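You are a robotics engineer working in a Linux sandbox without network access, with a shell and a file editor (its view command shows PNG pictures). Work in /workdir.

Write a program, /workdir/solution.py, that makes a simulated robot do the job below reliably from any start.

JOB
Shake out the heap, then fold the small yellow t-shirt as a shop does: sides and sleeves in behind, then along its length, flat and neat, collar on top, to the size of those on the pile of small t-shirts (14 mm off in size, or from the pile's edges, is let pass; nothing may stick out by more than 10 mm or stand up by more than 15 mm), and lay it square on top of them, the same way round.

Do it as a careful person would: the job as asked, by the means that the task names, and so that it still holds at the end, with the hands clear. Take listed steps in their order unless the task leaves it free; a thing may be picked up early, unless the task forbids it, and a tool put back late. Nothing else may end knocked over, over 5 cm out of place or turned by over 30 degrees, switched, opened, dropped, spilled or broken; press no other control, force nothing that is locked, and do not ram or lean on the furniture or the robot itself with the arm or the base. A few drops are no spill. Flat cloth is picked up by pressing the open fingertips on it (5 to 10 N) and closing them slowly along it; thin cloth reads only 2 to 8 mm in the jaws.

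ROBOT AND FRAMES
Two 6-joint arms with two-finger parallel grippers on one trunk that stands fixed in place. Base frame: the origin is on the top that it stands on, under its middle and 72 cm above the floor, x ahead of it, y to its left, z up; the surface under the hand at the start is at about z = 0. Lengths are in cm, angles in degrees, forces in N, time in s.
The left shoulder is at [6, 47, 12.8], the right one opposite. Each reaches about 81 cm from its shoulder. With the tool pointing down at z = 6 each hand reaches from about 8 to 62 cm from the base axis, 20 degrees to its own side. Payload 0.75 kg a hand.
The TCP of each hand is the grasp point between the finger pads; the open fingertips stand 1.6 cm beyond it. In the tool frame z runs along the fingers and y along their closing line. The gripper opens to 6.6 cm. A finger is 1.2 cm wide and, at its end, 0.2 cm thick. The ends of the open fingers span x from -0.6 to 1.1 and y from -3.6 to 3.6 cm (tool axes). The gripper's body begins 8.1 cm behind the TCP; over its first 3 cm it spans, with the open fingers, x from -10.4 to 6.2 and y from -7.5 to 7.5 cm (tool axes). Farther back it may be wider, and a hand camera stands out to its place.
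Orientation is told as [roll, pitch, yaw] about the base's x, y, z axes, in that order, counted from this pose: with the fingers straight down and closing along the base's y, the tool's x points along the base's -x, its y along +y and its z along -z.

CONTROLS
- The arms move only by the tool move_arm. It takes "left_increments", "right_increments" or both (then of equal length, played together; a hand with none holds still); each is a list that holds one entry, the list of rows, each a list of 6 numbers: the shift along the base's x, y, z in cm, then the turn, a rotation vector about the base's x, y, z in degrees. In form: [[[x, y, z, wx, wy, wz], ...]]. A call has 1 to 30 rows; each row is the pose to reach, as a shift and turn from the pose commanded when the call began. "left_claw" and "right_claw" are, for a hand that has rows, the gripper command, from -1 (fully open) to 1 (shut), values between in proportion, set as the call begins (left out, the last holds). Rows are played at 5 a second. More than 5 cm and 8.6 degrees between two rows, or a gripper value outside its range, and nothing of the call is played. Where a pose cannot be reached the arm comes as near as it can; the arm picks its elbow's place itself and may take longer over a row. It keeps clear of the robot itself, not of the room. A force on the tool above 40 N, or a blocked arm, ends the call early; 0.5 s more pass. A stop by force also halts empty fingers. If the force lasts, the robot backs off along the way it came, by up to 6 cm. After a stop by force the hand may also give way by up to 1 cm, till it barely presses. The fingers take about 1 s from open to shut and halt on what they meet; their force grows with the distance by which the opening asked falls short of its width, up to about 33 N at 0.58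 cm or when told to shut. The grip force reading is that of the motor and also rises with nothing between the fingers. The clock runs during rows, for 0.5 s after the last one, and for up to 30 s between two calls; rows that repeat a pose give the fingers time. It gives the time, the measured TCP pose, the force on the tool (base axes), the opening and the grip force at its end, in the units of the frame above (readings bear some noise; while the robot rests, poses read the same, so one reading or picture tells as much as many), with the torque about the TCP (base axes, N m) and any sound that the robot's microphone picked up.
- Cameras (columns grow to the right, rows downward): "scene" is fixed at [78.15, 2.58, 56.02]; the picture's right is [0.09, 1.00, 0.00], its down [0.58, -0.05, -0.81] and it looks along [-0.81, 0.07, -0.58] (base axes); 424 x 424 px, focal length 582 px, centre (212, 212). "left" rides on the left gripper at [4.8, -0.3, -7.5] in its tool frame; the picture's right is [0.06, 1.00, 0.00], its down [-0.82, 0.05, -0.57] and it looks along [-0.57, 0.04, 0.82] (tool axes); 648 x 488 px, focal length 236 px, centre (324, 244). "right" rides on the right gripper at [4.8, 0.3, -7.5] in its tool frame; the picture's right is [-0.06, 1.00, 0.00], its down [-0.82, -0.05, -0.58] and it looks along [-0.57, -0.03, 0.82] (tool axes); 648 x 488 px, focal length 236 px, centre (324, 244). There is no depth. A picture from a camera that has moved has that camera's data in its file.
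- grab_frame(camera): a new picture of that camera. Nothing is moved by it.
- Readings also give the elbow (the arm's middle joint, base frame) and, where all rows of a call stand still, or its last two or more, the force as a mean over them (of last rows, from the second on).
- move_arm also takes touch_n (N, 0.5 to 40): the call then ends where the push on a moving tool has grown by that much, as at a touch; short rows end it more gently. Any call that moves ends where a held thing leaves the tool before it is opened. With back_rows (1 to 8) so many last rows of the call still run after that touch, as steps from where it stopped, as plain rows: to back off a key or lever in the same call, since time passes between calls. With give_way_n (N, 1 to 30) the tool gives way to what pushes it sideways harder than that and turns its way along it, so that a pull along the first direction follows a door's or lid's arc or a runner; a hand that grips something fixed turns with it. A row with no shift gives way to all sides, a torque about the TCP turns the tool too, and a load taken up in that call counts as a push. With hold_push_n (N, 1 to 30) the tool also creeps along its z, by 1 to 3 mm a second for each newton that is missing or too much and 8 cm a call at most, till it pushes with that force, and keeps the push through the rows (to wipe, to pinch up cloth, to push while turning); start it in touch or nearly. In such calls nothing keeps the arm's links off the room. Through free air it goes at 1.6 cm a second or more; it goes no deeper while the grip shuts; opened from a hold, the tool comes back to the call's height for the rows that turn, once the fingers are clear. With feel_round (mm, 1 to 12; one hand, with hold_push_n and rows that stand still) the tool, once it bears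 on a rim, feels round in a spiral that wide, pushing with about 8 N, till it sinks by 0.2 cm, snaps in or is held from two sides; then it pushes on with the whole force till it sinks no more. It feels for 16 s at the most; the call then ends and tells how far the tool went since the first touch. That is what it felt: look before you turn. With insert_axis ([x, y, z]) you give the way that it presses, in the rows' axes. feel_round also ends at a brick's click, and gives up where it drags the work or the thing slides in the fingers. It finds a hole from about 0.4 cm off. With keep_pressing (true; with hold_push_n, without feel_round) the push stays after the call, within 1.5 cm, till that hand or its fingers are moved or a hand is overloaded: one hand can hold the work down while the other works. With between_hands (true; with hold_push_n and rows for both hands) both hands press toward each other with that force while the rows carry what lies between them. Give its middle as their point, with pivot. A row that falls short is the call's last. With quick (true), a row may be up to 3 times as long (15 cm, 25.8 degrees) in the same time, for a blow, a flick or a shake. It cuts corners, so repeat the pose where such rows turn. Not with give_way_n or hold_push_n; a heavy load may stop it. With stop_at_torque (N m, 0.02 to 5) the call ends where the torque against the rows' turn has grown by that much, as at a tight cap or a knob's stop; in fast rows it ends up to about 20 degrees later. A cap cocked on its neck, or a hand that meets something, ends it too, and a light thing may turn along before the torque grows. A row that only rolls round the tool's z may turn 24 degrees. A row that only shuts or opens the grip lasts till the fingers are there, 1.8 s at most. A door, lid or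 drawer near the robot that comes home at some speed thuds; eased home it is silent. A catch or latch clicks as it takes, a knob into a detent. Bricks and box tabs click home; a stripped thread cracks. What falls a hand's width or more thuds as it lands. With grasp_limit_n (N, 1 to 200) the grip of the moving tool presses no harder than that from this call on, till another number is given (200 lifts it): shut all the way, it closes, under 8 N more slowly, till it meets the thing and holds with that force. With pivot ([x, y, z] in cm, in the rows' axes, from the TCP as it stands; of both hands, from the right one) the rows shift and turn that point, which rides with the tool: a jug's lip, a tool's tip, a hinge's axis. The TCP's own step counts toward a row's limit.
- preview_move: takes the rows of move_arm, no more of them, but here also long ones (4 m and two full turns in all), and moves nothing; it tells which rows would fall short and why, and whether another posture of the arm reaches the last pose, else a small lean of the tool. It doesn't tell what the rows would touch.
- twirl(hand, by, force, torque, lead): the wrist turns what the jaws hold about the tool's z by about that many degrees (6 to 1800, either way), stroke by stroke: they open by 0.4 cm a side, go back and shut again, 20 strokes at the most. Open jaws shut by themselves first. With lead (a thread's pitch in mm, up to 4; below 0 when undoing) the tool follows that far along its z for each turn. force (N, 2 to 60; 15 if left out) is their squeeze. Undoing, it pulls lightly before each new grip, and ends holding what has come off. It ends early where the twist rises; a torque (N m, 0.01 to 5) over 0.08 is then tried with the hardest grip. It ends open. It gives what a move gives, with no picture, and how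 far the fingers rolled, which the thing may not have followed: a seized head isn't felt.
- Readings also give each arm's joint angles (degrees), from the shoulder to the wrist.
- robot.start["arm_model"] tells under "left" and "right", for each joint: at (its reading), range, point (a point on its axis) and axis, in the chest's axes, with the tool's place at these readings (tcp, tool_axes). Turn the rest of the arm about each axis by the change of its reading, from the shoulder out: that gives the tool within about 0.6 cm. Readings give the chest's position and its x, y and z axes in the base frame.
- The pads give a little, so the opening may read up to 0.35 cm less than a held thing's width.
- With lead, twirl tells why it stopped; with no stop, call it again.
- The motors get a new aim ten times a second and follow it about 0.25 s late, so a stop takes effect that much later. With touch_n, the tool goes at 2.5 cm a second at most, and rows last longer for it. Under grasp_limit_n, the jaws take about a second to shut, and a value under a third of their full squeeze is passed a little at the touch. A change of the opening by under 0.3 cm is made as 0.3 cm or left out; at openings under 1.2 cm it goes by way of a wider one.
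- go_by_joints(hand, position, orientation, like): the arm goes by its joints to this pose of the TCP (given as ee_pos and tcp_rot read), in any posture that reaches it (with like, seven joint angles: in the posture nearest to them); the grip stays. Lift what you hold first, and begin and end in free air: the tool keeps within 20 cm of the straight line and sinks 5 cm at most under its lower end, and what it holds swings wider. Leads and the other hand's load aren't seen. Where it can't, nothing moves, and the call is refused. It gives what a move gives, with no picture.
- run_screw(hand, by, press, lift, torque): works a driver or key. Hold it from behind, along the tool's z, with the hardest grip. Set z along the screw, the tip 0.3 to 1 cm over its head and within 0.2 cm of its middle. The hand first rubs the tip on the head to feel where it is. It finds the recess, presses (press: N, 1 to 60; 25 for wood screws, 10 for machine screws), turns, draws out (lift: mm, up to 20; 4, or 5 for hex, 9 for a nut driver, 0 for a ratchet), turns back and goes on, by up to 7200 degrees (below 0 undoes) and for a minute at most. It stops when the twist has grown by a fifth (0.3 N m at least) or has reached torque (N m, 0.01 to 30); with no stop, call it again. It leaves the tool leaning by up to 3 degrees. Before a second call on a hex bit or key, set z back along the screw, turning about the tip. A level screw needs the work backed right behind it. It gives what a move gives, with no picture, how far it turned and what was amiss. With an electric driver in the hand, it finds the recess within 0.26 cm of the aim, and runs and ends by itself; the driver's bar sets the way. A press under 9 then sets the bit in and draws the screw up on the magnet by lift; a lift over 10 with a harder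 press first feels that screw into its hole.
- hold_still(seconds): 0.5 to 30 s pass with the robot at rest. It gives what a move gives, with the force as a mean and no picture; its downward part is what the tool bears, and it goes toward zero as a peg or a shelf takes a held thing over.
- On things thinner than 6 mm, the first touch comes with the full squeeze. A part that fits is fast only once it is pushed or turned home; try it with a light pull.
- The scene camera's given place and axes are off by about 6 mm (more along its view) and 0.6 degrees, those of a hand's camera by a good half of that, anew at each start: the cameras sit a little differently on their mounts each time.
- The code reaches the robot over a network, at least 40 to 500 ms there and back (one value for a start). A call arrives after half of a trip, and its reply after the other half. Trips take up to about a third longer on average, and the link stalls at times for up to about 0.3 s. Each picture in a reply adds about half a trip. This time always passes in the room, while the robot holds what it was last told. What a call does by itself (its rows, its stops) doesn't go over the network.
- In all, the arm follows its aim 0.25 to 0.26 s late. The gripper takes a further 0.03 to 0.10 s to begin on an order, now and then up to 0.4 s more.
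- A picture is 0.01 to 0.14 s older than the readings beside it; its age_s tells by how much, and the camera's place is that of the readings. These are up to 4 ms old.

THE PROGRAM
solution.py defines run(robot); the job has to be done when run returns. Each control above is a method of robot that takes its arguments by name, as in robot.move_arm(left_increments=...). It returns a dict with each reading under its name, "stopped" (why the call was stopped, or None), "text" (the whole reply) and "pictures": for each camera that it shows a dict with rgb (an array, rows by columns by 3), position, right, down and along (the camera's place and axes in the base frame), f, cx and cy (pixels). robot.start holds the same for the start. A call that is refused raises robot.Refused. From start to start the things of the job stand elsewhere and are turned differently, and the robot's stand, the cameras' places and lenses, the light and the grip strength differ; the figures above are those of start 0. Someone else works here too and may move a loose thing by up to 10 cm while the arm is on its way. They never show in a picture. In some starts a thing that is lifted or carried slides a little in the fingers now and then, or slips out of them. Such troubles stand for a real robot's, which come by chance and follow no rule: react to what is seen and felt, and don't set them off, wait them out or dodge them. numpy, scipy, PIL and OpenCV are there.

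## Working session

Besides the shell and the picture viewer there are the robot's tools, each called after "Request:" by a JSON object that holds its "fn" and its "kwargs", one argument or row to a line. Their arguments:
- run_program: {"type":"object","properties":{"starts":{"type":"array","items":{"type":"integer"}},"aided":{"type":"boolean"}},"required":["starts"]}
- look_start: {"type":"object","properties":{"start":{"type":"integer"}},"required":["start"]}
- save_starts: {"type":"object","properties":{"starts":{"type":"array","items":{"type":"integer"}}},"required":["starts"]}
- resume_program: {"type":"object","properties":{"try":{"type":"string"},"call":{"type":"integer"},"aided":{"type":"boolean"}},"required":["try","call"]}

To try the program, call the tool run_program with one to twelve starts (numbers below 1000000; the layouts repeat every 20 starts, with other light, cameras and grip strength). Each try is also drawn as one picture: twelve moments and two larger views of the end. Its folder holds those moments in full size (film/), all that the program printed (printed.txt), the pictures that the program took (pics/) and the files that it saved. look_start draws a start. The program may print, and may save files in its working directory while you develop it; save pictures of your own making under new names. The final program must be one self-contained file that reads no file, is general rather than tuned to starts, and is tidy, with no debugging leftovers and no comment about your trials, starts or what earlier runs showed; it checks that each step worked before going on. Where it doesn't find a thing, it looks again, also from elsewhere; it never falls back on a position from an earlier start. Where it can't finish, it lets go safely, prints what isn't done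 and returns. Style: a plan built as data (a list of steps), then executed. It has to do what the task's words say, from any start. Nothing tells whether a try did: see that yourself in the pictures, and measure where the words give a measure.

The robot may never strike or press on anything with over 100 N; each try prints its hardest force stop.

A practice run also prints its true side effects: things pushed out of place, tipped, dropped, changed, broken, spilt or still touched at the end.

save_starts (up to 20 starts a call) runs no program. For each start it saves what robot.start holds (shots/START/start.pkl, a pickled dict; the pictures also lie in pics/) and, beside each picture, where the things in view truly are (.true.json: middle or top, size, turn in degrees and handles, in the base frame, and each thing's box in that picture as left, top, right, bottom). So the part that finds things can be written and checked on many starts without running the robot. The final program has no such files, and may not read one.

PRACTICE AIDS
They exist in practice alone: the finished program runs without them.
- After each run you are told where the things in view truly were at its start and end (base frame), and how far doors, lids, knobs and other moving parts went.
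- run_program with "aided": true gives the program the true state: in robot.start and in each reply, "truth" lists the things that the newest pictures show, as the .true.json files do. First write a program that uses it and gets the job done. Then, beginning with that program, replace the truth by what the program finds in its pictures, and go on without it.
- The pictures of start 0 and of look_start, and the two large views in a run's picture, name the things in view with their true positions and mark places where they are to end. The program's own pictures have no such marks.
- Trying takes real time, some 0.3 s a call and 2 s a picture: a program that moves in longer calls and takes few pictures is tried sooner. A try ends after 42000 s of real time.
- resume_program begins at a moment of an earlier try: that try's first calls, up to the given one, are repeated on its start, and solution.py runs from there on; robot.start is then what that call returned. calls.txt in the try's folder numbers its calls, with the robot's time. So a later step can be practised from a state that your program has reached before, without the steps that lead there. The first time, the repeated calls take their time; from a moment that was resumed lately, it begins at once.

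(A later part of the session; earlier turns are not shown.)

```bash
cd /workdir && cat solution.py dev/rec.py dev/fake.py dev/show.py dev/seq.py dev/raw.py
```

```text
import sys; sys.path.insert(0,'/workdir/dev')
from ex import *
def run(robot):
    R=Rec(robot); A=Hands(R); n=start_number()%20
    k=[0,3,4,6,15,1,12,17,2,5,9,10].index(n)
    cuff=k%2; always=k%4<2; mode='ABC'[k%3]; length='ab'[k//2%2]; along=k//4%2; perp=k%5<2
    R.say('variant',cuff,always,mode,length,along,perp)
    T=lambda i:at(R.shirt['own_corners'][i]); now=lambda:A.state['t']
    C=Cloth(calibrate(A))
    pile=R.things['folded white t-shirt']; y0=float(np.clip(pile['centre'][1]+33,2,8))
    def end_at(i,r=2.5):
        E=[e for e in C.loose_ends() if norm(e.point-T(i))<r]; return min(E,key=lambda e:norm(e.point-T(i))) if E else None
    def one_left(g): return min(norm(g['left'].point-T(i)) for i in (1,2))+min(norm(g['right'].point-T(i)) for i in (0,3))<min(norm(g['left'].point-T(i)) for i in (0,3))+min(norm(g['right'].point-T(i)) for i in (1,2))
    def edge_grip(p,inset,line,play=15,gap=3.0):
        i=norm(C.patch.outline-p).argmin(); return Grip(C.patch.outline[i]-inset*C.patch.normals[i],line,play,gap)
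    def sleeve_end(F,s):
        pl=F.place(C.patch.outline); i=np.argmax(s*pl[:,0]-0.5*np.maximum(pl[:,1]-12,0)); p=C.patch.outline[i]
        m=C.patch.mask&(norm(MAP-p)<3); return Corner(p,unit(MAP[m].mean(0)-p),s*pl[i,0])
    def hem_end(F,s):
        pl=F.place(C.patch.outline); i=np.argmax(s*pl[:,0]+1.2*pl[:,1]); p=C.patch.outline[i]
        m=C.patch.mask&(norm(MAP-p)<3); return Corner(p,unit(MAP[m].mean(0)-p),1)
    done=[]; M=None
    while now()<125:
        try:
            if done: C=A.survey()
            M=best_match(C.patch); F=M.frame; e=[end_at(i) for i in range(4)]
            right=abs(wrap(F.up-azimuth(at(R.shirt['neck'])-(T(0)+T(1))/2)))<25 and M.filled>0.55
            down=F.place(T(1))[0]>F.place(T(0))[0]
            neck=min(M.near(NECK,s,4) for s in (1,-1)); out=[sleeve_end(F,s) for s in (1,-1)]; good=[M.near(CUFF_TOP,s,7) for s in (1,-1)]
            R.say('state',round(M.filled,2),right,down,round(neck,2),[round(o.worth,1) for o in out],np.round(good,2),[x is not None for x in e])
            ready=right and down and M.filled>0.75 and neck>0.45 and e[0] and e[1] and min(o.worth for o in out)>14
            if ready and (not always or 'shoulders' in done or min(good)>0.5):
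                if min(good)>0.45 or done[-2:]==['pull','pull']: break
                done.append('pull'); G=[corner_grip(o) for o in out]
                tg=lambda g:F.point((CUFF_TOP[0]-1.5,CUFF_TOP[1]),np.sign(F.place(g.point)[0]))
                route=lambda g:[{h:wish(at(g[h].point,3)) for h in g},{h:wish(at(tg(g[h]),2)) for h in g},{h:wish(at(tg(g[h])-0.7*unit(tg(g[h])-F.point((0,10))),0.8)) for h in g}]
                G=[g for g,q in zip(G,good) if q<0.45]
                A.carry(route(A.take(C,G,route,flat=False)),step=3); A.let_go()
            elif right and neck>0.45 and done[-2:]!=['shoulders']*2:
                done.append('shoulders'); a=(7.0,1.2) if k%2 or min(o.worth for o in out)<14 else (10,2.8)
                fling(A,C,[edge_grip(F.point(a,s),1.3,F.up+(0 if perp else 90),30) for s in (1,-1)],2*a[0]-1.2,33,lambda g:47 if one_left(g) else 17,y0,1)
            elif e[0] and e[1] and done:
                done.append('hem'); fling(A,C,[corner_grip(x,play=45) for x in e[:2]],23.5,35,lambda g:13 if norm(g['left'].point-T(1))<norm(g['left'].point-T(0)) else 48,y0,k%3)
            else:
                if not done:
                    E=[x for x in C.loose_ends() if 4<norm(x.point-T(3))<9 and norm(x.point-T(0))<norm(T(3)-T(0))-3 and x.worth>0.3]
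                    e[3]=end_at(3,3.5)
                    if E and (cuff or not e[3]): e[3]=E[0]
                pairs=[(i,j) for i,j in ((2,3),(1,2),(0,3),(0,2),(1,3)) if e[i] and e[j] and (not done or done[-1]!=(i,j))]
                ends=[e[i] for i in pairs[0]] if pairs else max(itertools.combinations(C.loose_ends(),2),key=lambda p:p[0].worth*p[1].worth*norm(p[0].point-p[1].point)*np.random.uniform(.5,1))
                done.append(pairs[0] if pairs else 'any')
                fling(A,C,[corner_grip(x,1.3,45) for x in ends],None,26,lambda g:42 if k%4%3 else 17,y0,1,False)
            R.say('did',done[-1])
        except Setback as s:
            R.say('setback',done[-1:],s); A.let_go(); done.append('fail')
            if done.count('fail')>4: return
    else:
        A.survey(); return
    def fold(group):
        G=[];to={}
        for s,kind in group:
            c=sleeve_end(F,s) if kind=='s' else hem_end(F,s)
            g=corner_grip(c,1.3,30,3.0)
            if perp: g=Grip(c.point+(np.array([-1.6*s,0]) if kind=='s' else np.array([-1.3*s,-1.0]))@F.axes,F.up+90,15,2.6)
            G.append(g); to[id(g)]=(s,8.1 if kind=='s' else 7.6)
        def route(g):
            st=[{} for _ in range(4)]
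            for h in g:
                s,line=to[id(g[h])]; a,d=F.place(g[h].point); r=abs(a)-line
                for q,(u,z) in zip(st,((.75,.45),(0,.75),(-.65,.45),(-1,0))):
                    q[h]=wish(at(F.point((line+u*r+.25*(1-u),d),s),max(z*r,1.2)))
            return st
        g=A.take(C,G,route); A.carry(route(g),step=2.5)
        for h in g: A.look(h)
        same=len({s for s,_ in group})==1
        A.let_go(2.6,-group[0][0]*2.5*F.axes[0]*same)
    groups={'A':[[(1,'s')],[(-1,'s')],[(1,'h'),(-1,'h')]],'B':[[(1,'s'),(1,'h')],[(-1,'s'),(-1,'h')]],'C':[[(1,'s'),(-1,'h')],[(-1,'s'),(1,'h')]]}[mode]
    fails=0
    while groups and fails<4:
        gr=groups.pop(0)
        try: fold(gr); R.say('folded',gr)
        except Setback as s:
            R.say('setback',gr,s); fails+=1
            if 'cannot' in str(s): groups=[[x] for x in gr]+groups; perp=perp and len(gr)>1; continue
            A.let_go(); groups.insert(0,gr); perp=not perp
        C=A.survey()
    for attempt in range(2):
      try:
        pl=F.place(C.patch.outline); top=pl[:,1].min(); bottom=pl[:,1].max(); mid=top+18.0; R.say('strip',pl.min(0),pl.max(0))
        if length=='a':
            G=[Grip(hem_end(F,s).point+np.array([-1.8*s,-1.8])@F.axes,F.up,30,3.2) for s in (1,-1)]
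        else: G=[Grip(F.point((6.3,top+3.8),s),F.up,30,3.2) for s in (1,-1)]
        def route(g):
            st=[{} for _ in range(4)]
            for h in g:
                a,d=F.place(g[h].point); r=d-mid
                for q,(u,z) in zip(st,((.8,.4),(0,.75),(-.65,.45),(-1,0))): q[h]=wish(at(F.point((a,mid+u*r+.3*(1-u))),max(z*abs(r),2.2)))
            return st
        g=A.take(C,G,route,floor=0.3); A.carry(route(g),step=3); A.look('left'); A.let_go(3.2,np.sign(mid-F.place(G[0].point)[1])*2*F.axes[1]); break
      except Setback as s: R.say('setback length',s); A.let_go(); C=A.survey()
    C=A.survey(1.0)
    def pile_look():
        c=at(R.things['folded white t-shirt']['centre'],4)
        for b in (-15,45):
            A.move({'right':viewpoint(c,outward('right',c)+b)},step=10,rest=1,gaps={'right':6.6}); A.look('right')
    pile_look(); A.park()
    for attempt in range(2):
      try:
        pl=F.place(C.patch.outline); R.say('package',pl.min(0),pl.max(0)); s=1 if length=='a' else -1
        edge=s*np.percentile(s*pl[:,1],90); mid=(np.percentile(pl[:,0],8)+np.percentile(pl[:,0],92))/2
        inset=2.0; G=[Grip(F.point((mid,edge-s*inset)),F.up+90*along,0,4.5 if along else 5.5)]
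        pile=R.things['folded white t-shirt']; up=pile['yaw']+90; u=heading(up); spin=wrap(up-F.up-180); e=at(pile['centre'],4)-(8.9-inset)*u
        def route(g):
            p=g['right'].point; v=-s*F.axes[1]
            return [{'right':w} for w in (wish(at(p+2*v,7)),wish(at(p+10*v,22)),wish(at((p+e)/2+10*v+8*u,25),spin/2),wish(e+19*u+19*UP,spin),wish(e+15*u+15*UP,spin),wish(e+3*u+5*UP,spin,20,up),wish(e+1.2*UP,spin,30,up))]
        g=A.take(C,G,route,('right',),floor=1.0); W=route(g)
        A.carry(W[:2],step=3); A.look('scene'); A.look('left'); A.carry(W[2:4],step=4,rest=2); A.look('left'); A.look('right'); A.carry(W[4:],step=2); A.look('right'); A.let_go(5); break
      except Setback as s_: R.say('setback transfer',s_); A.let_go(); C=A.survey(1.0); along=1-along
    pile_look()
"""Development only: wraps the robot and records every call."""
import time, pickle, json, numpy as np, os, traceback
class Rec:
    def __init__(s,robot):
        s._r=robot; s.start=robot.start; s.Refused=robot.Refused; s.t0=time.time(); s.n=0; s.f=open('trace.txt','w'); s.p=open('log.pk','wb'); s.last=robot.start
        s.things={}; s._truth(robot.start); s.dump(dict(what='start',reply=robot.start))
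    def dump(s,e): pickle.dump(e,s.p); s.p.flush()
    def _truth(s,r):
        for t in r.get('truth') or []: s.things[t['name']]=t
    @property
    def shirt(s): return s.things.get('small yellow t-shirt')
    def say(s,*a): print('  >>',*a,file=s.f,flush=True); s.dump(dict(what='say',text=' '.join(map(str,a)),n=s.n))
    def __getattr__(s,name):
        def call(**k):
            r=getattr(s._r,name)(**k); s.n+=1; s._truth(r)
            if 'left_ee_pos' in r: s.last=r
            who='/'.join(f.name for f in traceback.extract_stack()[:-1] if f.name not in('<module>','run','play','move','main','call','<lambda>','_run_code','_run_module_as_main'))
            s.dump(dict(what=name,n=s.n,who=who,args=k,reply=r,last={a:b for a,b in s.last.items() if a!='pictures'}))
            o={a:b for a,b in k.items() if 'incr' not in a}
            print(f"#{s.n} {who} {o} t={r.get('t')} real={time.time()-s.t0:.0f}",file=s.f)
            if 'left_ee_pos' in r:
                for h in ('left','right'):
                    if h+'_increments' in k: print('     ',h,len(k[h+'_increments'][0]),r[h+'_ee_pos'],r[h+'_tcp_rot'],'F',r[h+'_ft_force'],'gap',r[h+'_finger_gap'],r[h+'_grasp_force'],file=s.f)
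                extra=r['text'].split('chest axes')[1].split('\n')[1:]
                if extra or r['stopped']: print('      !!',r['stopped'],extra,file=s.f)
                t=s.shirt
                if t: print('      shirt',t['own_corners'],t['neck'],t['lies_open'],t['top_z'],file=s.f)
            s.f.flush()
            return r
        return call
def start_number():
    import re
    m=re.search(r'start(\d+)',os.getcwd()); return int(m.group(1)) if m else 0
def load(run):
    out=[]
    with open(f'/workdir/runs/{run}/log.pk','rb') as f:
        while True:
            try: out.append(pickle.load(f))
            except EOFError: return out
"""Kinematic stand-in with a paper shirt: only for catching crashes, reach and row limits."""
import pickle, numpy as np, sys, os, importlib.util, json, glob, cv2
from scipy.spatial.transform import Rotation as Rot
import core
from core import at,norm,unit,heading,azimuth,Frame,UP
class Fake:
    class Refused(Exception): pass
    def __init__(s,n):
        s.start=pickle.load(open(f'/workdir/shots/{n%20}/start.pkl','rb')); s.T={}; s.rng=np.random.default_rng(n)
        for f in glob.glob(f'/workdir/shots/{n%20}/pics/*.true.json'):
            for t in json.load(open(f))['things']: s.T[t['name']]=t
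        s.start['truth']=list(s.T.values()); s.st=dict(s.start); s.k=0; s.X=None; s.held={}; s.top=0; s.up=1
        g=np.array([(a,d) for a in np.arange(-21,21,.3) for d in np.arange(0,36,.3) if cv2.pointPolygonTest(np.float32(core.PATTERN),(a,d),True)>=.2])
        H,C=core.HEM_CORNER,core.CUFF_TOP
        s.U=np.r_[[(-H[0],H[1]),H,C,(-C[0],C[1]),core.NAPE],g]
        s.fl=np.array([norm(s.U-(a,7.8))<1 for a in(-4.4,0,4.4)])
    def truth(s):
        if s.X is not None: s.T['small yellow t-shirt']=dict(s.T['small yellow t-shirt'],own_corners=s.X[:4].round(1).tolist(),neck=s.X[4].round(1).tolist())
        return list(s.T.values())
    def tip(s,h):
        M=Rot.from_euler('xyz',s.st[h+'_tcp_rot'],degrees=True).as_matrix(); return np.array(s.st[h+'_ee_pos'])-1.6*M[:,2],M
    def grab_frame(s,camera):
        p=dict(s.start['pictures'][camera])
        if camera!='scene':
            t,M=s.tip(camera); M0=Rot.from_euler('xyz',s.start[camera+'_tcp_rot'],degrees=True).as_matrix(); D=M@M0.T
            p['position']=s.st[camera+'_ee_pos']+D@np.subtract(p['position'],s.start[camera+'_ee_pos'])
            for k in('right','down','along'): p[k]=D@p[k]
        im=np.zeros_like(p['rgb']); im[:]=(170,115,70); ax=np.array([p['right'],p['down'],p['along']]).T
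        def dots(X,col):
            L=(X-p['position'])@ax; L=L[L[:,2]>2]
            for l in L: cv2.circle(im,(int(16*(p['cx']-.5+p['f']*l[0]/l[2])),int(16*(p['cy']-.5+p['f']*l[1]/l[2]))),int(16*.25*p['f']/l[2]),col,-1,shift=4)
        w=s.T['folded white t-shirt']; u=w['yaw']+90; F=Frame(at(w['centre'],3.5)+8.9*heading(u),u); k=(abs(s.U[:,0])<8)&(s.U[:,1]<17.6)
        dots(F.point(s.U[k]),(215,212,208))
        for f,c in zip(s.fl,((215,70,60),(130,80,170),(215,70,60))): dots(F.point(s.U[f]),c)
        X=s.X
        if X is None:
            c=np.array(s.T['small yellow t-shirt']['own_corners'])[[0,2,3]]; X=np.array([at(c[0]+a*(c[1]-c[0])+b*(c[2]-c[0]),.3) for a in np.arange(0,1,.012) for b in np.arange(0,1-a,.012)])
        dots(X,(190,165,70))
        if s.X is not None and s.up:
            for f,c in zip(s.fl,((215,90,60),(130,90,140),(215,90,60))): dots(X[f],c)
        p['rgb']=im; return {'pictures':{camera:p},'text':'taken','truth':s.truth()}
    def drop(s):
        A=np.array(list(s.held.values())); B=np.array([at(s.tip(h)[0]) for h in s.held])
        if s.top>26 and len(A)==2:
            U=s.U[[2,3]][::s.rng.choice([1,-1])] if s.X is None else s.U[[norm(s.X-a).argmin() for a in A]]
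            e=unit(U[0]-U[1]); q=s.U-U.mean(0); E=unit(B[0]-B[1]); N=np.cross(E,UP); N*=np.sign(N[0])*np.sign(30-B[0,0]); d=q@[e[1],-e[0]]
            s.X=B.mean(0)+np.outer(q@e,E)+np.outer(abs(d) if s.X is None else d*np.sign(d.mean()),N)+.3*UP
            s.up=np.cross(s.X[4]-s.X[0],s.X[1]-s.X[0])[2]<0
        elif s.X is None: pass
        elif s.top>20:
            e=unit(at(s.X.mean(0))-A[0]); u=heading(s.T['folded white t-shirt']['yaw']+90); q=s.X-A[0]; s.X=B[0]+np.outer(q@e,u)+np.outer(q@np.cross(e,UP),np.cross(u,UP))+5*UP; s.up=1
        elif norm(A-B).max()>5 and norm(B-at(s.X.mean(0))).min()<norm(A-at(s.X.mean(0))).max()+3:
            for a,b in zip(A,B):
                e=unit(a-b); d=(s.X-(a+b)/2)@e; k=(d>0)&((norm(s.X-a)<14)|(norm(a-b)>26)); s.X=s.X-np.outer(2*d*k,e)
        s.held={}; s.top=0
    def move_arm(s,**k):
        s.st=dict(s.st); s.k+=1
        if any(k.get(h+'_claw',1)<1 for h in s.held): s.drop()
        for h in('left','right'):
            if h+'_increments' not in k: continue
            rows=np.array(k[h+'_increments'][0]); assert 1<=len(rows)<=30; q=3 if k.get('quick') else 1
            a=np.r_[np.zeros((1,6)),rows]; assert np.linalg.norm(np.diff(a[:,:3],axis=0),axis=1).max()<=5*q,'step'
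            r=Rot.from_rotvec(a[:,3:],degrees=True); assert np.degrees((r[1:]*r[:-1].inv()).magnitude()).max()<=8.6*q,'turn'
            R0=Rot.from_euler('xyz',s.st[h+'_tcp_rot'],degrees=True)
            if h in s.held: s.top=max(s.top,s.st[h+'_ee_pos'][2]+rows[:,2].max()-1.6)
            s.st[h+'_ee_pos']=list(np.round(s.st[h+'_ee_pos']+rows[-1,:3],2)); s.st[h+'_tcp_rot']=list(np.round((r[-1]*R0).as_euler('xyz',degrees=True),1))
            if h+'_claw' in k:
                assert -1<=k[h+'_claw']<=1; s.st[h+'_finger_gap']=max(.4,3.3*(1-k[h+'_claw']))
                if k[h+'_claw']==1: s.held[h]=at(s.tip(h)[0])
        s.st['t']+=len(rows)*.2+.7+2*('hold_push_n' in k); s.st['truth']=s.truth()
        return s.st
if __name__=='__main__':
    sp=importlib.util.spec_from_file_location('sol','/workdir/solution.py'); m=importlib.util.module_from_spec(sp); sp.loader.exec_module(m)
    import ex
    for mod in (ex,core,m): mod.fit_camera_errors=lambda V:({k:0*v for k,v in core.SPREAD.items()},{'left':999,'right':999})
    for n in sys.argv[1:]:
        os.makedirs(f'/tmp/f_start{n}',exist_ok=True); os.chdir(f'/tmp/f_start{n}'); f=Fake(int(n)); m.run(f); print(n,'t',round(f.st['t']),'off',None if f.X is None else np.round((f.X.min(0)+f.X.max(0))/2-f.T['folded white t-shirt']['centre'],1))
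        os.system("grep '>>' trace.txt | grep -i 'setback' | cut -c1-150; rm -f log.pk")
from core import *; from rec import load; from mont import mont
import ast, sys
def rd(last,h):
    a=Arms.__new__(Arms); a.state=last; return a.reading(h) if h in HANDS else None
def errors_of(log):
    t=[e['text'] for e in log if e['what']=='say' and e['text'].startswith('cal')]
    return {k:np.array(v) for k,v in ast.literal_eval(t[-1][t[-1].rindex('{'):]).items()}
def view_of(e,err):
    c,p=next(iter(e['reply']['pictures'].items())); v=View(c,p,rd(e['last'],c),*([e['last'].get(c+'_finger_gap')] if View.__init__.__code__.co_argcount>4 else [])); v.correct(err[c]); v.n=e['n']; v.who=e['who']
    v.truth=next((t for t in e['reply'].get('truth') or [] if 'yellow' in t['name']),None); return v
def looks(log,who=''): return [e for e in log if e['what']=='grab_frame' and who in e['who']]
def top(v,c=(32,4),half=28,s=7,z=0.3):
    X,Y=np.meshgrid(c[0]+half-np.arange(2*half*s)/s,c[1]+half-np.arange(2*half*s)/s,indexing='ij')
    im=np.ascontiguousarray(v.sample(v.rgb[...,::-1],np.stack([X,Y,0*X+z],-1)).astype(np.uint8))
    px=lambda p:(int(round((c[1]+half-p[1])*s)),int(round((c[0]+half-p[0])*s)))
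    if getattr(v,'truth',None):
        for p,col in zip(v.truth['own_corners']+[v.truth['neck']],[(0,0,255),(255,0,0),(0,160,0),(255,0,255),(0,0,0)]): cv2.circle(im,px(v.spots(v.pixels(np.array(p)),z)),2,col,-1)
    return im,px
def draw(C,M=None,c=(32,4),half=28,s=7,ends=True):
    ims=[top(v,c,half,s,C.z) for v in C.views[-2:]]; px=ims[0][1]
    X,Y=np.meshgrid(c[0]+half-np.arange(2*half*s)/s,c[1]+half-np.arange(2*half*s)/s,indexing='ij'); G=np.stack([X,Y,0*X+C.z],-1)
    W=[v.sample(v.open_pixels(),G)*1e6/(1+norm(G-v.place))+1e-9 for v in C.views[-2:]]
    im=np.ascontiguousarray(np.where((W[0]>=W[-1])[...,None],ims[0][0],ims[-1][0]))
    if M is not None:
        for p,w in zip(M.frame.point(M.PLACES)[::2],M.support[::2]): cv2.circle(im,px(p),1,(0,255,0) if w>.6 else (0,0,255),-1)
    if ends:
        for e in C.loose_ends():
            cv2.line(im,px(e.point),px(e.point+2*e.inward),(255,0,0),1); cv2.putText(im,f'{e.worth*10:.0f}',px(e.point-2*e.inward),0,.4,(255,255,255),1)
    return im
def surveys(log,who='survey'):
    err=errors_of(log); L=looks(log,who); out=[]
    for e in L:
        if out and out[-1][-1].n==e['n']-1: out[-1].append(view_of(e,err))
        else: out.append([view_of(e,err)])
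    return out
if __name__=='__main__':
    who,cam,cols=sys.argv[1],sys.argv[2],int(sys.argv[3]); ims=[];labs=[]
    for run in sys.argv[4:]:
        log=load(run); err=errors_of(log)
        for e in looks(log,who):
            if cam not in e['args']['camera']: continue
            v=view_of(e,err); ims.append(top(v)[0]); labs.append(f"{run[9:]} #{v.n}")
    mont(ims,'/workdir/view/a.jpg',cols,min(392,1900//cols),labs)
from show import *
import sys
def seq(run,maxn=None):
    log=load(run); ims=[];labs=[]; S=surveys(log)
    says=[e for e in log if e['what']=='say' and e['text'].split()[0] in('did','setback','folded')]
    last=0
    for V in S[:maxn]:
        C=Cloth(V); t=[e['text'].replace('did ','').replace('setback','X').replace("'",'')[:34] for e in says if last<=e['n']<V[0].n]; last=V[0].n
        ims.append(draw(C,None,(31,4),27,ends=False)); labs.append(f"{run[9:]}#{V[0].n} "+(t[-1] if t else ''))
    return ims,labs
if __name__=='__main__':
    cols=int(sys.argv[2]); I=[];L=[]
    for n in sys.argv[3:]:
        i,l=seq(f'{sys.argv[1]}_start{n}'); I+=i; L+=l
    mont(I,'/workdir/view/a.jpg',cols,min(378,1960//cols),L)
from show import *
import sys
ims=[];labs=[]
for a in sys.argv[3:]:
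    run,ns=a.split(':'); log=load(run); want=set()
    for p in ns.split(','):
        q=list(map(int,p.split('-'))); want|=set(range(q[0],q[-1]+1))
    for e in looks(log):
        if e['n'] in want: ims.append(next(iter(e['reply']['pictures'].values()))['rgb'][:,:,::-1]); labs.append(f"{run[9:]} #{e['n']} {e['args']['camera']} {e['who'][-20:]}")
ims=[i[:424,42:606] if i.shape[1]>500 else np.pad(i,((0,0),(70,70),(0,0))) for i in ims]
mont(ims,'/workdir/view/a.jpg',int(sys.argv[1]),int(sys.argv[2]),labs)
```

```bash
cd /workdir && ls start0/pics runs/006_start12 runs/006_start12/film && cat start0/pics/000_scene.true.json 2>/dev/null | head -80; cat shots/0/pics/*scene*.true.json | head -150; cd dev && OMP_NUM_THREADS=1 python3 seq.py 006 6 0 12
```

```text
runs/006_start12:
calls.txt
film
film.png
log.pk
pics
printed.txt
solution.py
trace.txt

runs/006_start12/film:
00_0s.png
01_22s.png
02_34s.png
03_49s.png
04_69s.png
05_87s.png
06_99s.png
07_118s.png
08_141s.png
09_177s.png
10_198s.png
11_229s.png

start0/pics:
000_left.json
000_left.png
000_right.json
000_right.png
000_scene.json
000_scene.png
{"time_s": 0.0, "things": [{"name": "small yellow t-shirt", "centre": [35.6, 7.1, 2.1], "corners": [[28.6, 11.4, 2.7], [25.6, 4.1, 0.9], [42.9, -1.9, 1.4], [45.2, 15.7, 0.3]], "top_z": 6.2, "own_corners": [[42.1, -0.5, 0.2], [41.7, 4.7, 2.2], [45.3, 14.6, 0.3], [25.8, 5.3, 0.1]], "lies_open": 0.26, "neck": [40.3, 14.9, 0.8], "box": [121, 311, 309, 424]}, {"name": "folded white t-shirt", "centre": [29.0, -26.8, 3.0], "size": [16.3, 17.8, 2.0], "yaw": -112.0, "tilt": 0, "foot_top_z": [2.0, 4.0], "box": [0, 304, 9, 327]}, {"name": "folded pink t-shirt", "centre": [29.2, -27.2, 1.0], "size": [16.3, 17.8, 2.0], "yaw": -113.0, "tilt": 0, "foot_top_z": [0.0, 2.0], "box": [0, 321, 9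, 341]}]}
```

View /workdir/view/a.jpg

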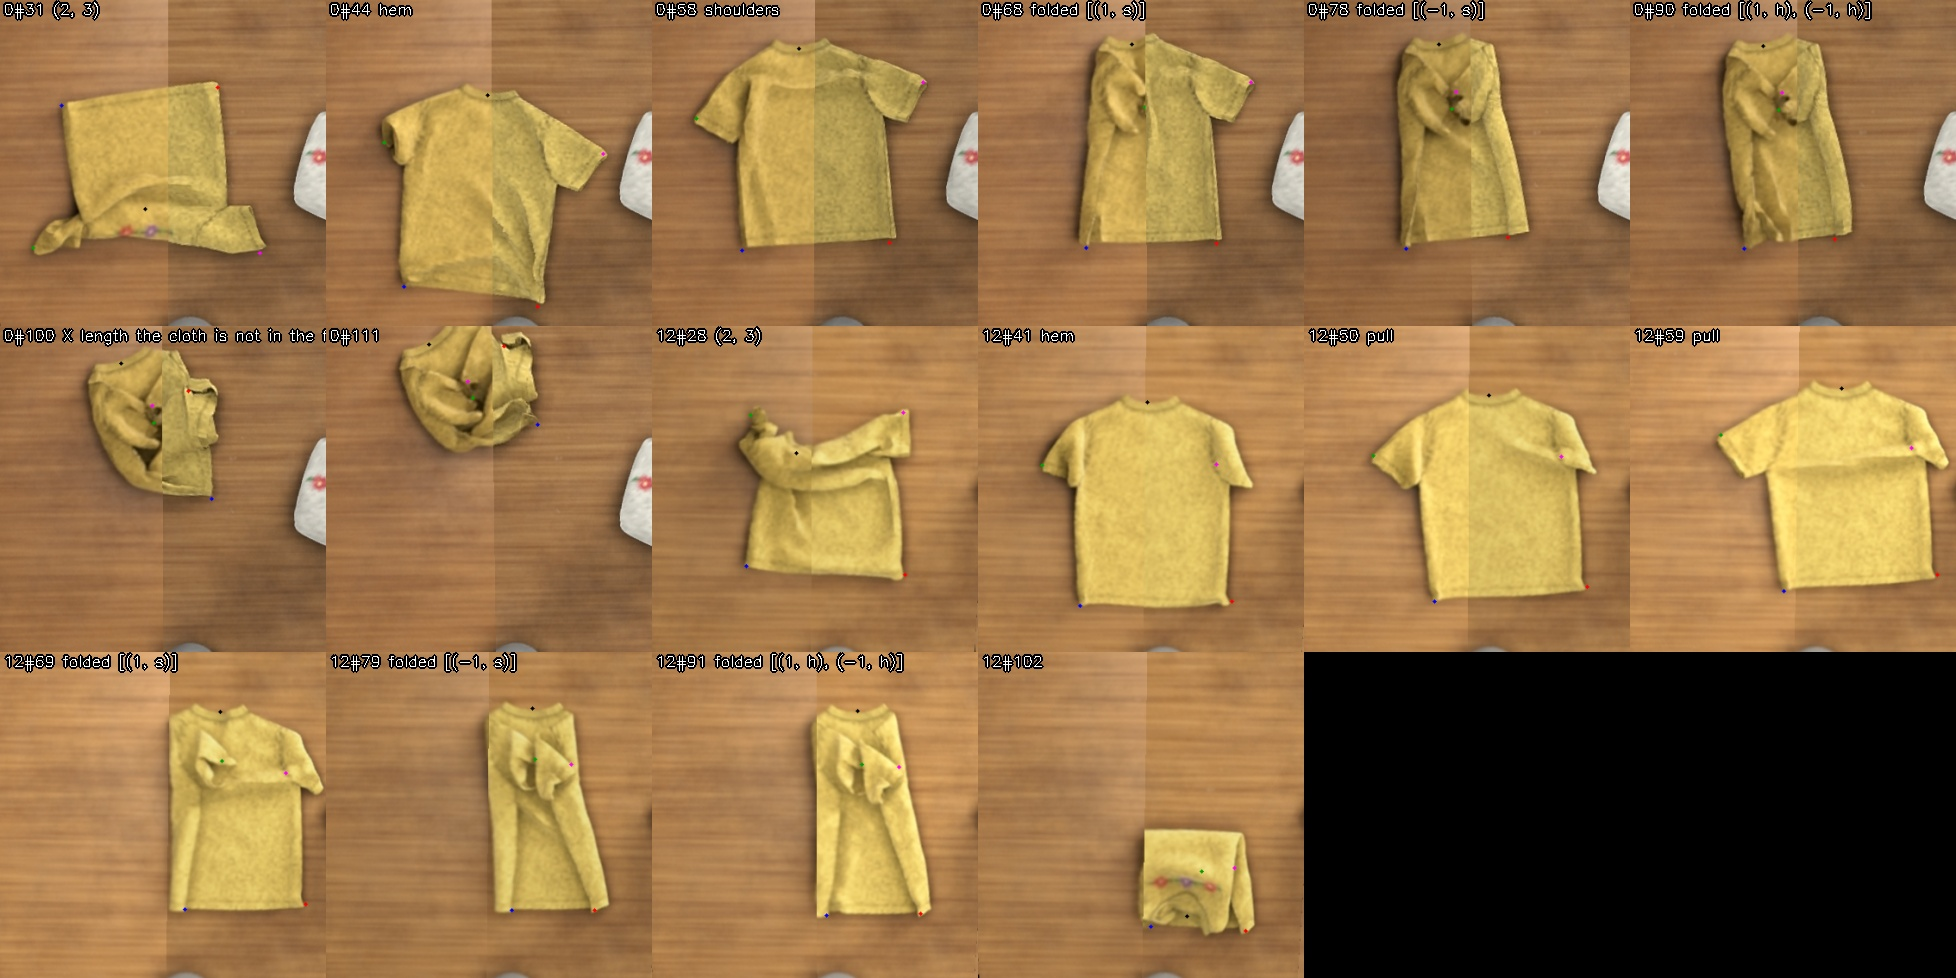

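View /workdir/start0/pics/000_scene.png

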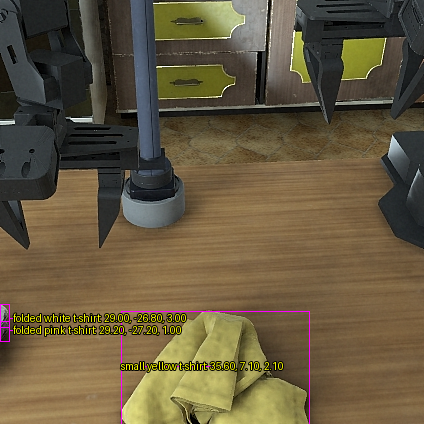

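```bash
cd /workdir && ls runs; for r in runs/00[1-5]*; do echo $r $(grep -o "t=[0-9.]* real=[0-9]*" $r/trace.txt 2>/dev/null | tail -1); done; for r in runs/006*; do echo $r $(grep -o "t=[0-9.]* real=[0-9]*" $r/trace.txt 2>/dev/null | tail -1); done; sed -n 1,200p runs/006_start12/trace.txt | grep '^#' | cut -c1-130 | sed -n 14,75p; head -20 runs/006_start12/calls.txt
```

```text
002_start1
003_start0
004_start0
004_start17
004_start19
004_start2
004_start5
004_start7
005_start0
005_start1
005_start10
005_start12
005_start15
005_start17
005_start2
005_start3
005_start4
005_start5
005_start6
005_start9
006_start0
006_start1
006_start10
006_start12
006_start15
006_start17
006_start2
006_start3
006_start4
006_start5
006_start6
006_start9
runs/002_start1
runs/003_start0
runs/004_start0
runs/004_start17
runs/004_start19
runs/004_start2
runs/004_start5
runs/004_start7
runs/005_start0 t=68.9 real=1680
runs/005_start1 t=70.6 real=1875
runs/005_start10 t=83.6 real=2072
runs/005_start12 t=102.3 real=2077
runs/005_start15 t=96.3 real=2122
runs/005_start17 t=72.2 real=1852
runs/005_start2 t=62.4 real=881
runs/005_start3 t=71.4 real=1339
runs/005_start4 t=71.6 real=1995
runs/005_start5 t=59.0 real=920
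runs/005_start6 t=67.9 real=1871
runs/005_start9 t=57.6 real=617
runs/006_start0 t=211.3 real=3879
runs/006_start1 t=136.6 real=2545
runs/006_start10 t=127.5 real=2587
runs/006_start12 t=228.4 real=3701
runs/006_start15 t=138.8 real=2655
runs/006_start17 t=130.7 real=2630
runs/006_start2 t=153.0 real=2867
runs/006_start3 t=232.5 real=3979
runs/006_start4 t=170.4 real=3200
runs/006_start5 t=128.5 real=2297
runs/006_start6 t=129.2 real=2635
runs/006_start9 t=135.3 real=2516
#14 fling/take/look {'camera': 'left'} t=None real=81
#15 fling/take/look {'camera': 'right'} t=None real=85
#16 fling/take {} t=24.9 real=98
#17 fling/take {'hold_push_n': 6.0, 'left_claw': 1.0, 'right_claw': 1.0} t=27.6 real=157
#18 fling/carry/go {'quick': True} t=29.9 real=207
#19 fling/carry/go {} t=31.3 real=234
#20 fling/carry/go {} t=32.5 real=257
#21 fling/carry/go {} t=33.7 real=281
#22 fling {'quick': True} t=35.5 real=317
#23 fling/look {'camera': 'scene'} t=None real=325
#24 fling/carry/go {'quick': True} t=39.2 real=395
#25 fling/look {'camera': 'left'} t=None real=411
#26 fling/let_go {'left_claw': 0.09090909090909083, 'right_claw': 0.09090909090909083} t=42.9 real=464
#27 survey/park {'quick': True, 'left_claw': -1.0, 'right_claw': -1.0} t=45.0 real=473
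#28 survey/look {'camera': 'left'} t=None real=476
#29 survey/look {'camera': 'right'} t=None real=478
#30 fling/take/go {'quick': True, 'left_claw': -0.06060606060606055, 'right_claw': -0.06060606060606055} t=48.9 real=486
#31 fling/take/look {'camera': 'right'} t=None real=489
#32 fling/take/look {'camera': 'left'} t=None real=492
#33 fling/take {} t=52.1 real=503
#34 fling/take {'hold_push_n': 6.0, 'right_claw': 1.0, 'left_claw': 1.0} t=58.5 real=616
#35 fling/carry/go {'quick': True} t=60.9 real=658
#36 fling/look {'camera': 'scene'} t=None real=667
#37 fling/carry/go {'quick': True} t=65.2 real=735
#38 fling/look {'camera': 'left'} t=None real=747
#39 fling/let_go {'right_claw': 0.09090909090909083, 'left_claw': 0.09090909090909083} t=68.8 real=800
#40 survey/park {'quick': True, 'left_claw': -1.0, 'right_claw': -1.0} t=71.0 real=809
#41 survey/look {'camera': 'left'} t=None real=811
#42 survey/look {'camera': 'right'} t=None real=815
#43 take/go {'quick': True, 'right_claw': -0.06060606060606055} t=75.0 real=823
#44 take/look {'camera': 'right'} t=None real=826
#45 take {} t=77.3 real=839
#46 take {'hold_push_n': 6.0, 'right_claw': 1.0} t=79.6 real=883
#47 carry/go {} t=81.6 real=928
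#48 let_go {'right_claw': 0.09090909090909083} t=84.5 real=1007
#49 survey/park {'quick': True, 'left_claw': -1.0, 'right_claw': -1.0} t=86.4 real=1013
#50 survey/look {'camera': 'left'} t=None real=1015
#51 survey/look {'camera': 'right'} t=None real=1019
#52 take/go {'quick': True, 'right_claw': -0.06060606060606055} t=90.3 real=1028
#53 take/look {'camera': 'right'} t=None real=1031
#54 take {} t=92.7 real=1049
#55 take {'hold_push_n': 6.0, 'right_claw': 1.0} t=99.0 real=1334
#56 carry/go {} t=101.0 real=1402
#57 let_go {'right_claw': 0.09090909090909083} t=103.7 real=1474
#58 survey/park {'quick': True, 'left_claw': -1.0, 'right_claw': -1.0} t=105.7 real=1482
#59 survey/look {'camera': 'left'} t=None real=1486
#60 survey/look {'camera': 'right'} t=None real=1489
#61 fold/take/go {'quick': True, 'left_claw': 0.21212121212121204} t=109.7 real=1500
#62 fold/take/look {'camera': 'left'} t=None real=1503
#63 fold/take {} t=111.9 real=1518
#64 fold/take {'hold_push_n': 6.0, 'left_claw': 1.0} t=114.2 real=1631
#65 fold/carry/go {} t=118.0 real=1779
#66 fold/look {'camera': 'left'} t=None real=1800
#67 fold/let_go {'left_claw': 0.21212121212121204} t=121.7 real=1884
#68 survey/park {'quick': True, 'left_claw': -1.0, 'right_claw': -1.0} t=124.1 real=1895
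#69 survey/look {'camera': 'left'} t=None real=1899
#70 survey/look {'camera': 'right'} t=None real=1902
1 1.8 s move_arm
2 2.3 s grab_frame
3 3.0 s grab_frame
4 5.6 s move_arm
5 6.0 s grab_frame
6 6.8 s grab_frame
7 8.8 s move_arm
8 9.3 s grab_frame
9 10.0 s grab_frame
10 12.1 s move_arm
11 12.5 s grab_frame
12 13.3 s grab_frame
13 21.8 s move_arm
14 22.3 s grab_frame
15 23.1 s grab_frame
16 24.9 s move_arm
17 27.6 s move_arm
18 29.9 s move_arm
19 31.3 s move_arm
20 32.5 s move_arm
```

```bash
cd /workdir && cat dev/tr.py; cd dev; python3 tr.py 006_start12 88 125 | cut -c1-220
```

```text
import sys; from rec import load; import numpy as np
run=sys.argv[1]; a,b=int(sys.argv[2]),int(sys.argv[3]); J='j' in sys.argv[4:]
f=lambda v,d=0:' '.join(f'{x:.{d}f}' for x in v)
for e in load(run):
    if not a<=e.get('n',0)<=b: continue
    if e['what']=='say': print('  >>',e['text'][:200])
    if e['what'] in('move_arm','hold_still','go_by_joints'):
        r=e['reply']; k=e['args']; s=f"#{e['n']} {e['who'].split('/')[-1]} t{r['t']}"
        for h in('left','right'):
            if h+'_increments' in k: s+=f" |{h[0].upper()} {f(r[h+'_ee_pos'],1)} F {f(r[h+'_ft_force'])} g{r[h+'_finger_gap']}"+(f" j {f(r[h+'_joint angles'])}" if J else '')
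        t=[t for t in r.get('truth') or [] if 'yellow' in t['name']]
        if t and not J: s+=' || '+', '.join(f(p) for p in t[0]['own_corners'])
        if r['stopped']: s+=' !!'+r['stopped'][11:110]
        print(s)
#89 let_go t161.3 |L 16.0 3.9 10.2 F 0 0 -7 g2.56 |R 16.2 -14.1 10.8 F 0 1 -6 g2.59 || 15 -14 2, 15 1 2, 39 -4 2, 39 -10 2
  >> folded [(1, 'h'), (-1, 'h')]
#90 park t163.6 |L 26.1 29.1 40.9 F -6 2 -11 g6.56 |R 27.1 -19.7 41.3 F -6 -6 -13 g6.59 || 15 -14 2, 15 1 2, 39 -4 2, 39 -10 2
  >> strip [-9.17845736 -0.13779047] [10.39721003 35.35988465]
#93 go t167.7 |L 45.2 4.1 4.9 F -11 9 1 g3.17 |R 45.6 -10.0 4.8 F -9 -8 2 g3.2 || 15 -14 2, 15 1 2, 39 -4 2, 39 -10 2
  >> aim left [45.2  2.6  0. ] [-0.4 -0.2  0. ] 0.07
  >> aim right [46.3 -9.9  0. ] [-0.3  0.2  0. ] 0.13
#96 take t170.8 |L 45.5 3.8 2.9 F 3 -1 5 g3.17 |R 46.5 -9.1 2.3 F 2 1 4 g3.2 || 15 -14 2, 15 1 2, 39 -4 2, 39 -10 2
#97 take t177.2 |L 45.4 3.2 2.6 F -5 5 9 g0.35 |R 46.5 -9.1 1.7 F -7 -7 10 g0.26 || 16 -14 2, 16 1 1, 40 -4 2, 39 -10 2
#98 go t181.5 |L 16.8 1.4 3.2 F 0 2 5 g0.35 |R 16.8 -12.0 4.2 F 1 1 5 g0.22 || 13 -14 2, 13 1 2, 22 -7 1, 22 -12 1
#100 let_go t185.0 |L 14.4 3.3 10.2 F -1 -0 -7 g3.26 |R 14.3 -14.7 11.8 F -2 1 -6 g3.23 || 12 -14 2, 13 2 1, 22 -6 1, 22 -12 1
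#101 park t187.2 |L 27.1 29.1 40.8 F -7 3 -10 g6.59 |R 27.2 -19.8 41.5 F -7 -6 -12 g6.59 || 12 -14 2, 13 2 1, 22 -6 1, 22 -12 1
#104 pile_look t190.8 |R 52.8 -24.8 36.9 F -11 -6 -8 g6.59 || 12 -14 2, 13 2 1, 22 -6 1, 22 -12 1
#106 pile_look t193.6 |R 35.2 -5.4 34.9 F -10 -9 -11 g6.59 || 12 -14 2, 13 2 1, 22 -6 1, 22 -12 1
#108 park t195.9 |L 27.2 29.0 40.9 F -3 1 -6 g6.59 |R 27.9 -19.4 40.9 F 0 1 -6 g6.59 || 12 -14 2, 13 2 1, 22 -6 1, 22 -12 1
  >> package [-8.5629265  20.19815422] [11.25218304 38.42865206]
#109 go t198.3 |L 27.2 29.0 40.9 F -4 1 -5 g6.59 |R 26.9 -2.2 6.2 F 0 1 4 g4.51 || 12 -14 2, 13 2 1, 22 -6 1, 22 -12 1
  >> aim right [26.7 -4.2  0. ] [0. 0. 0.] 0.08
#111 take t200.5 |R 26.6 -3.8 2.6 F 3 7 1 g4.51 || 12 -14 2, 13 2 1, 22 -6 1, 22 -12 1
#112 take t203.2 |R 26.6 -3.6 2.1 F -3 -5 10 g0.29 || 13 -14 2, 13 2 1, 22 -6 1, 23 -11 1
#113 go t206.2 |R 16.9 -4.1 21.8 F 0 3 -6 g0.29 || 22 -8 0, 19 -2 1, 18 -7 14, 16 -10 1
#116 go t213.9 |R 41.0 -28.6 23.8 F -9 -6 -5 g0.29 || 30 -27 4, 34 -31 4, 39 -29 16, 35 -25 4
#119 go t219.5 |R 22.3 -34.5 7.0 F 4 4 6 g0.29 || 30 -27 4, 34 -31 4, 29 -32 5, 36 -25 4
#121 let_go t223.3 |R 20.1 -35.9 14.5 F 2 -0 -6 g4.99 || 30 -27 4, 34 -31 4, 29 -32 5, 36 -25 4
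#122 pile_look t225.6 |R 53.6 -25.5 37.1 F -13 -7 -11 g6.59 || 30 -27 4, 34 -31 4, 29 -32 5, 36 -25 4
#124 pile_look t228.4 |R 35.5 -6.1 35.1 F -9 -10 -10 g6.59 || 30 -27 4, 34 -31 4, 29 -32 5, 36 -25 4
```

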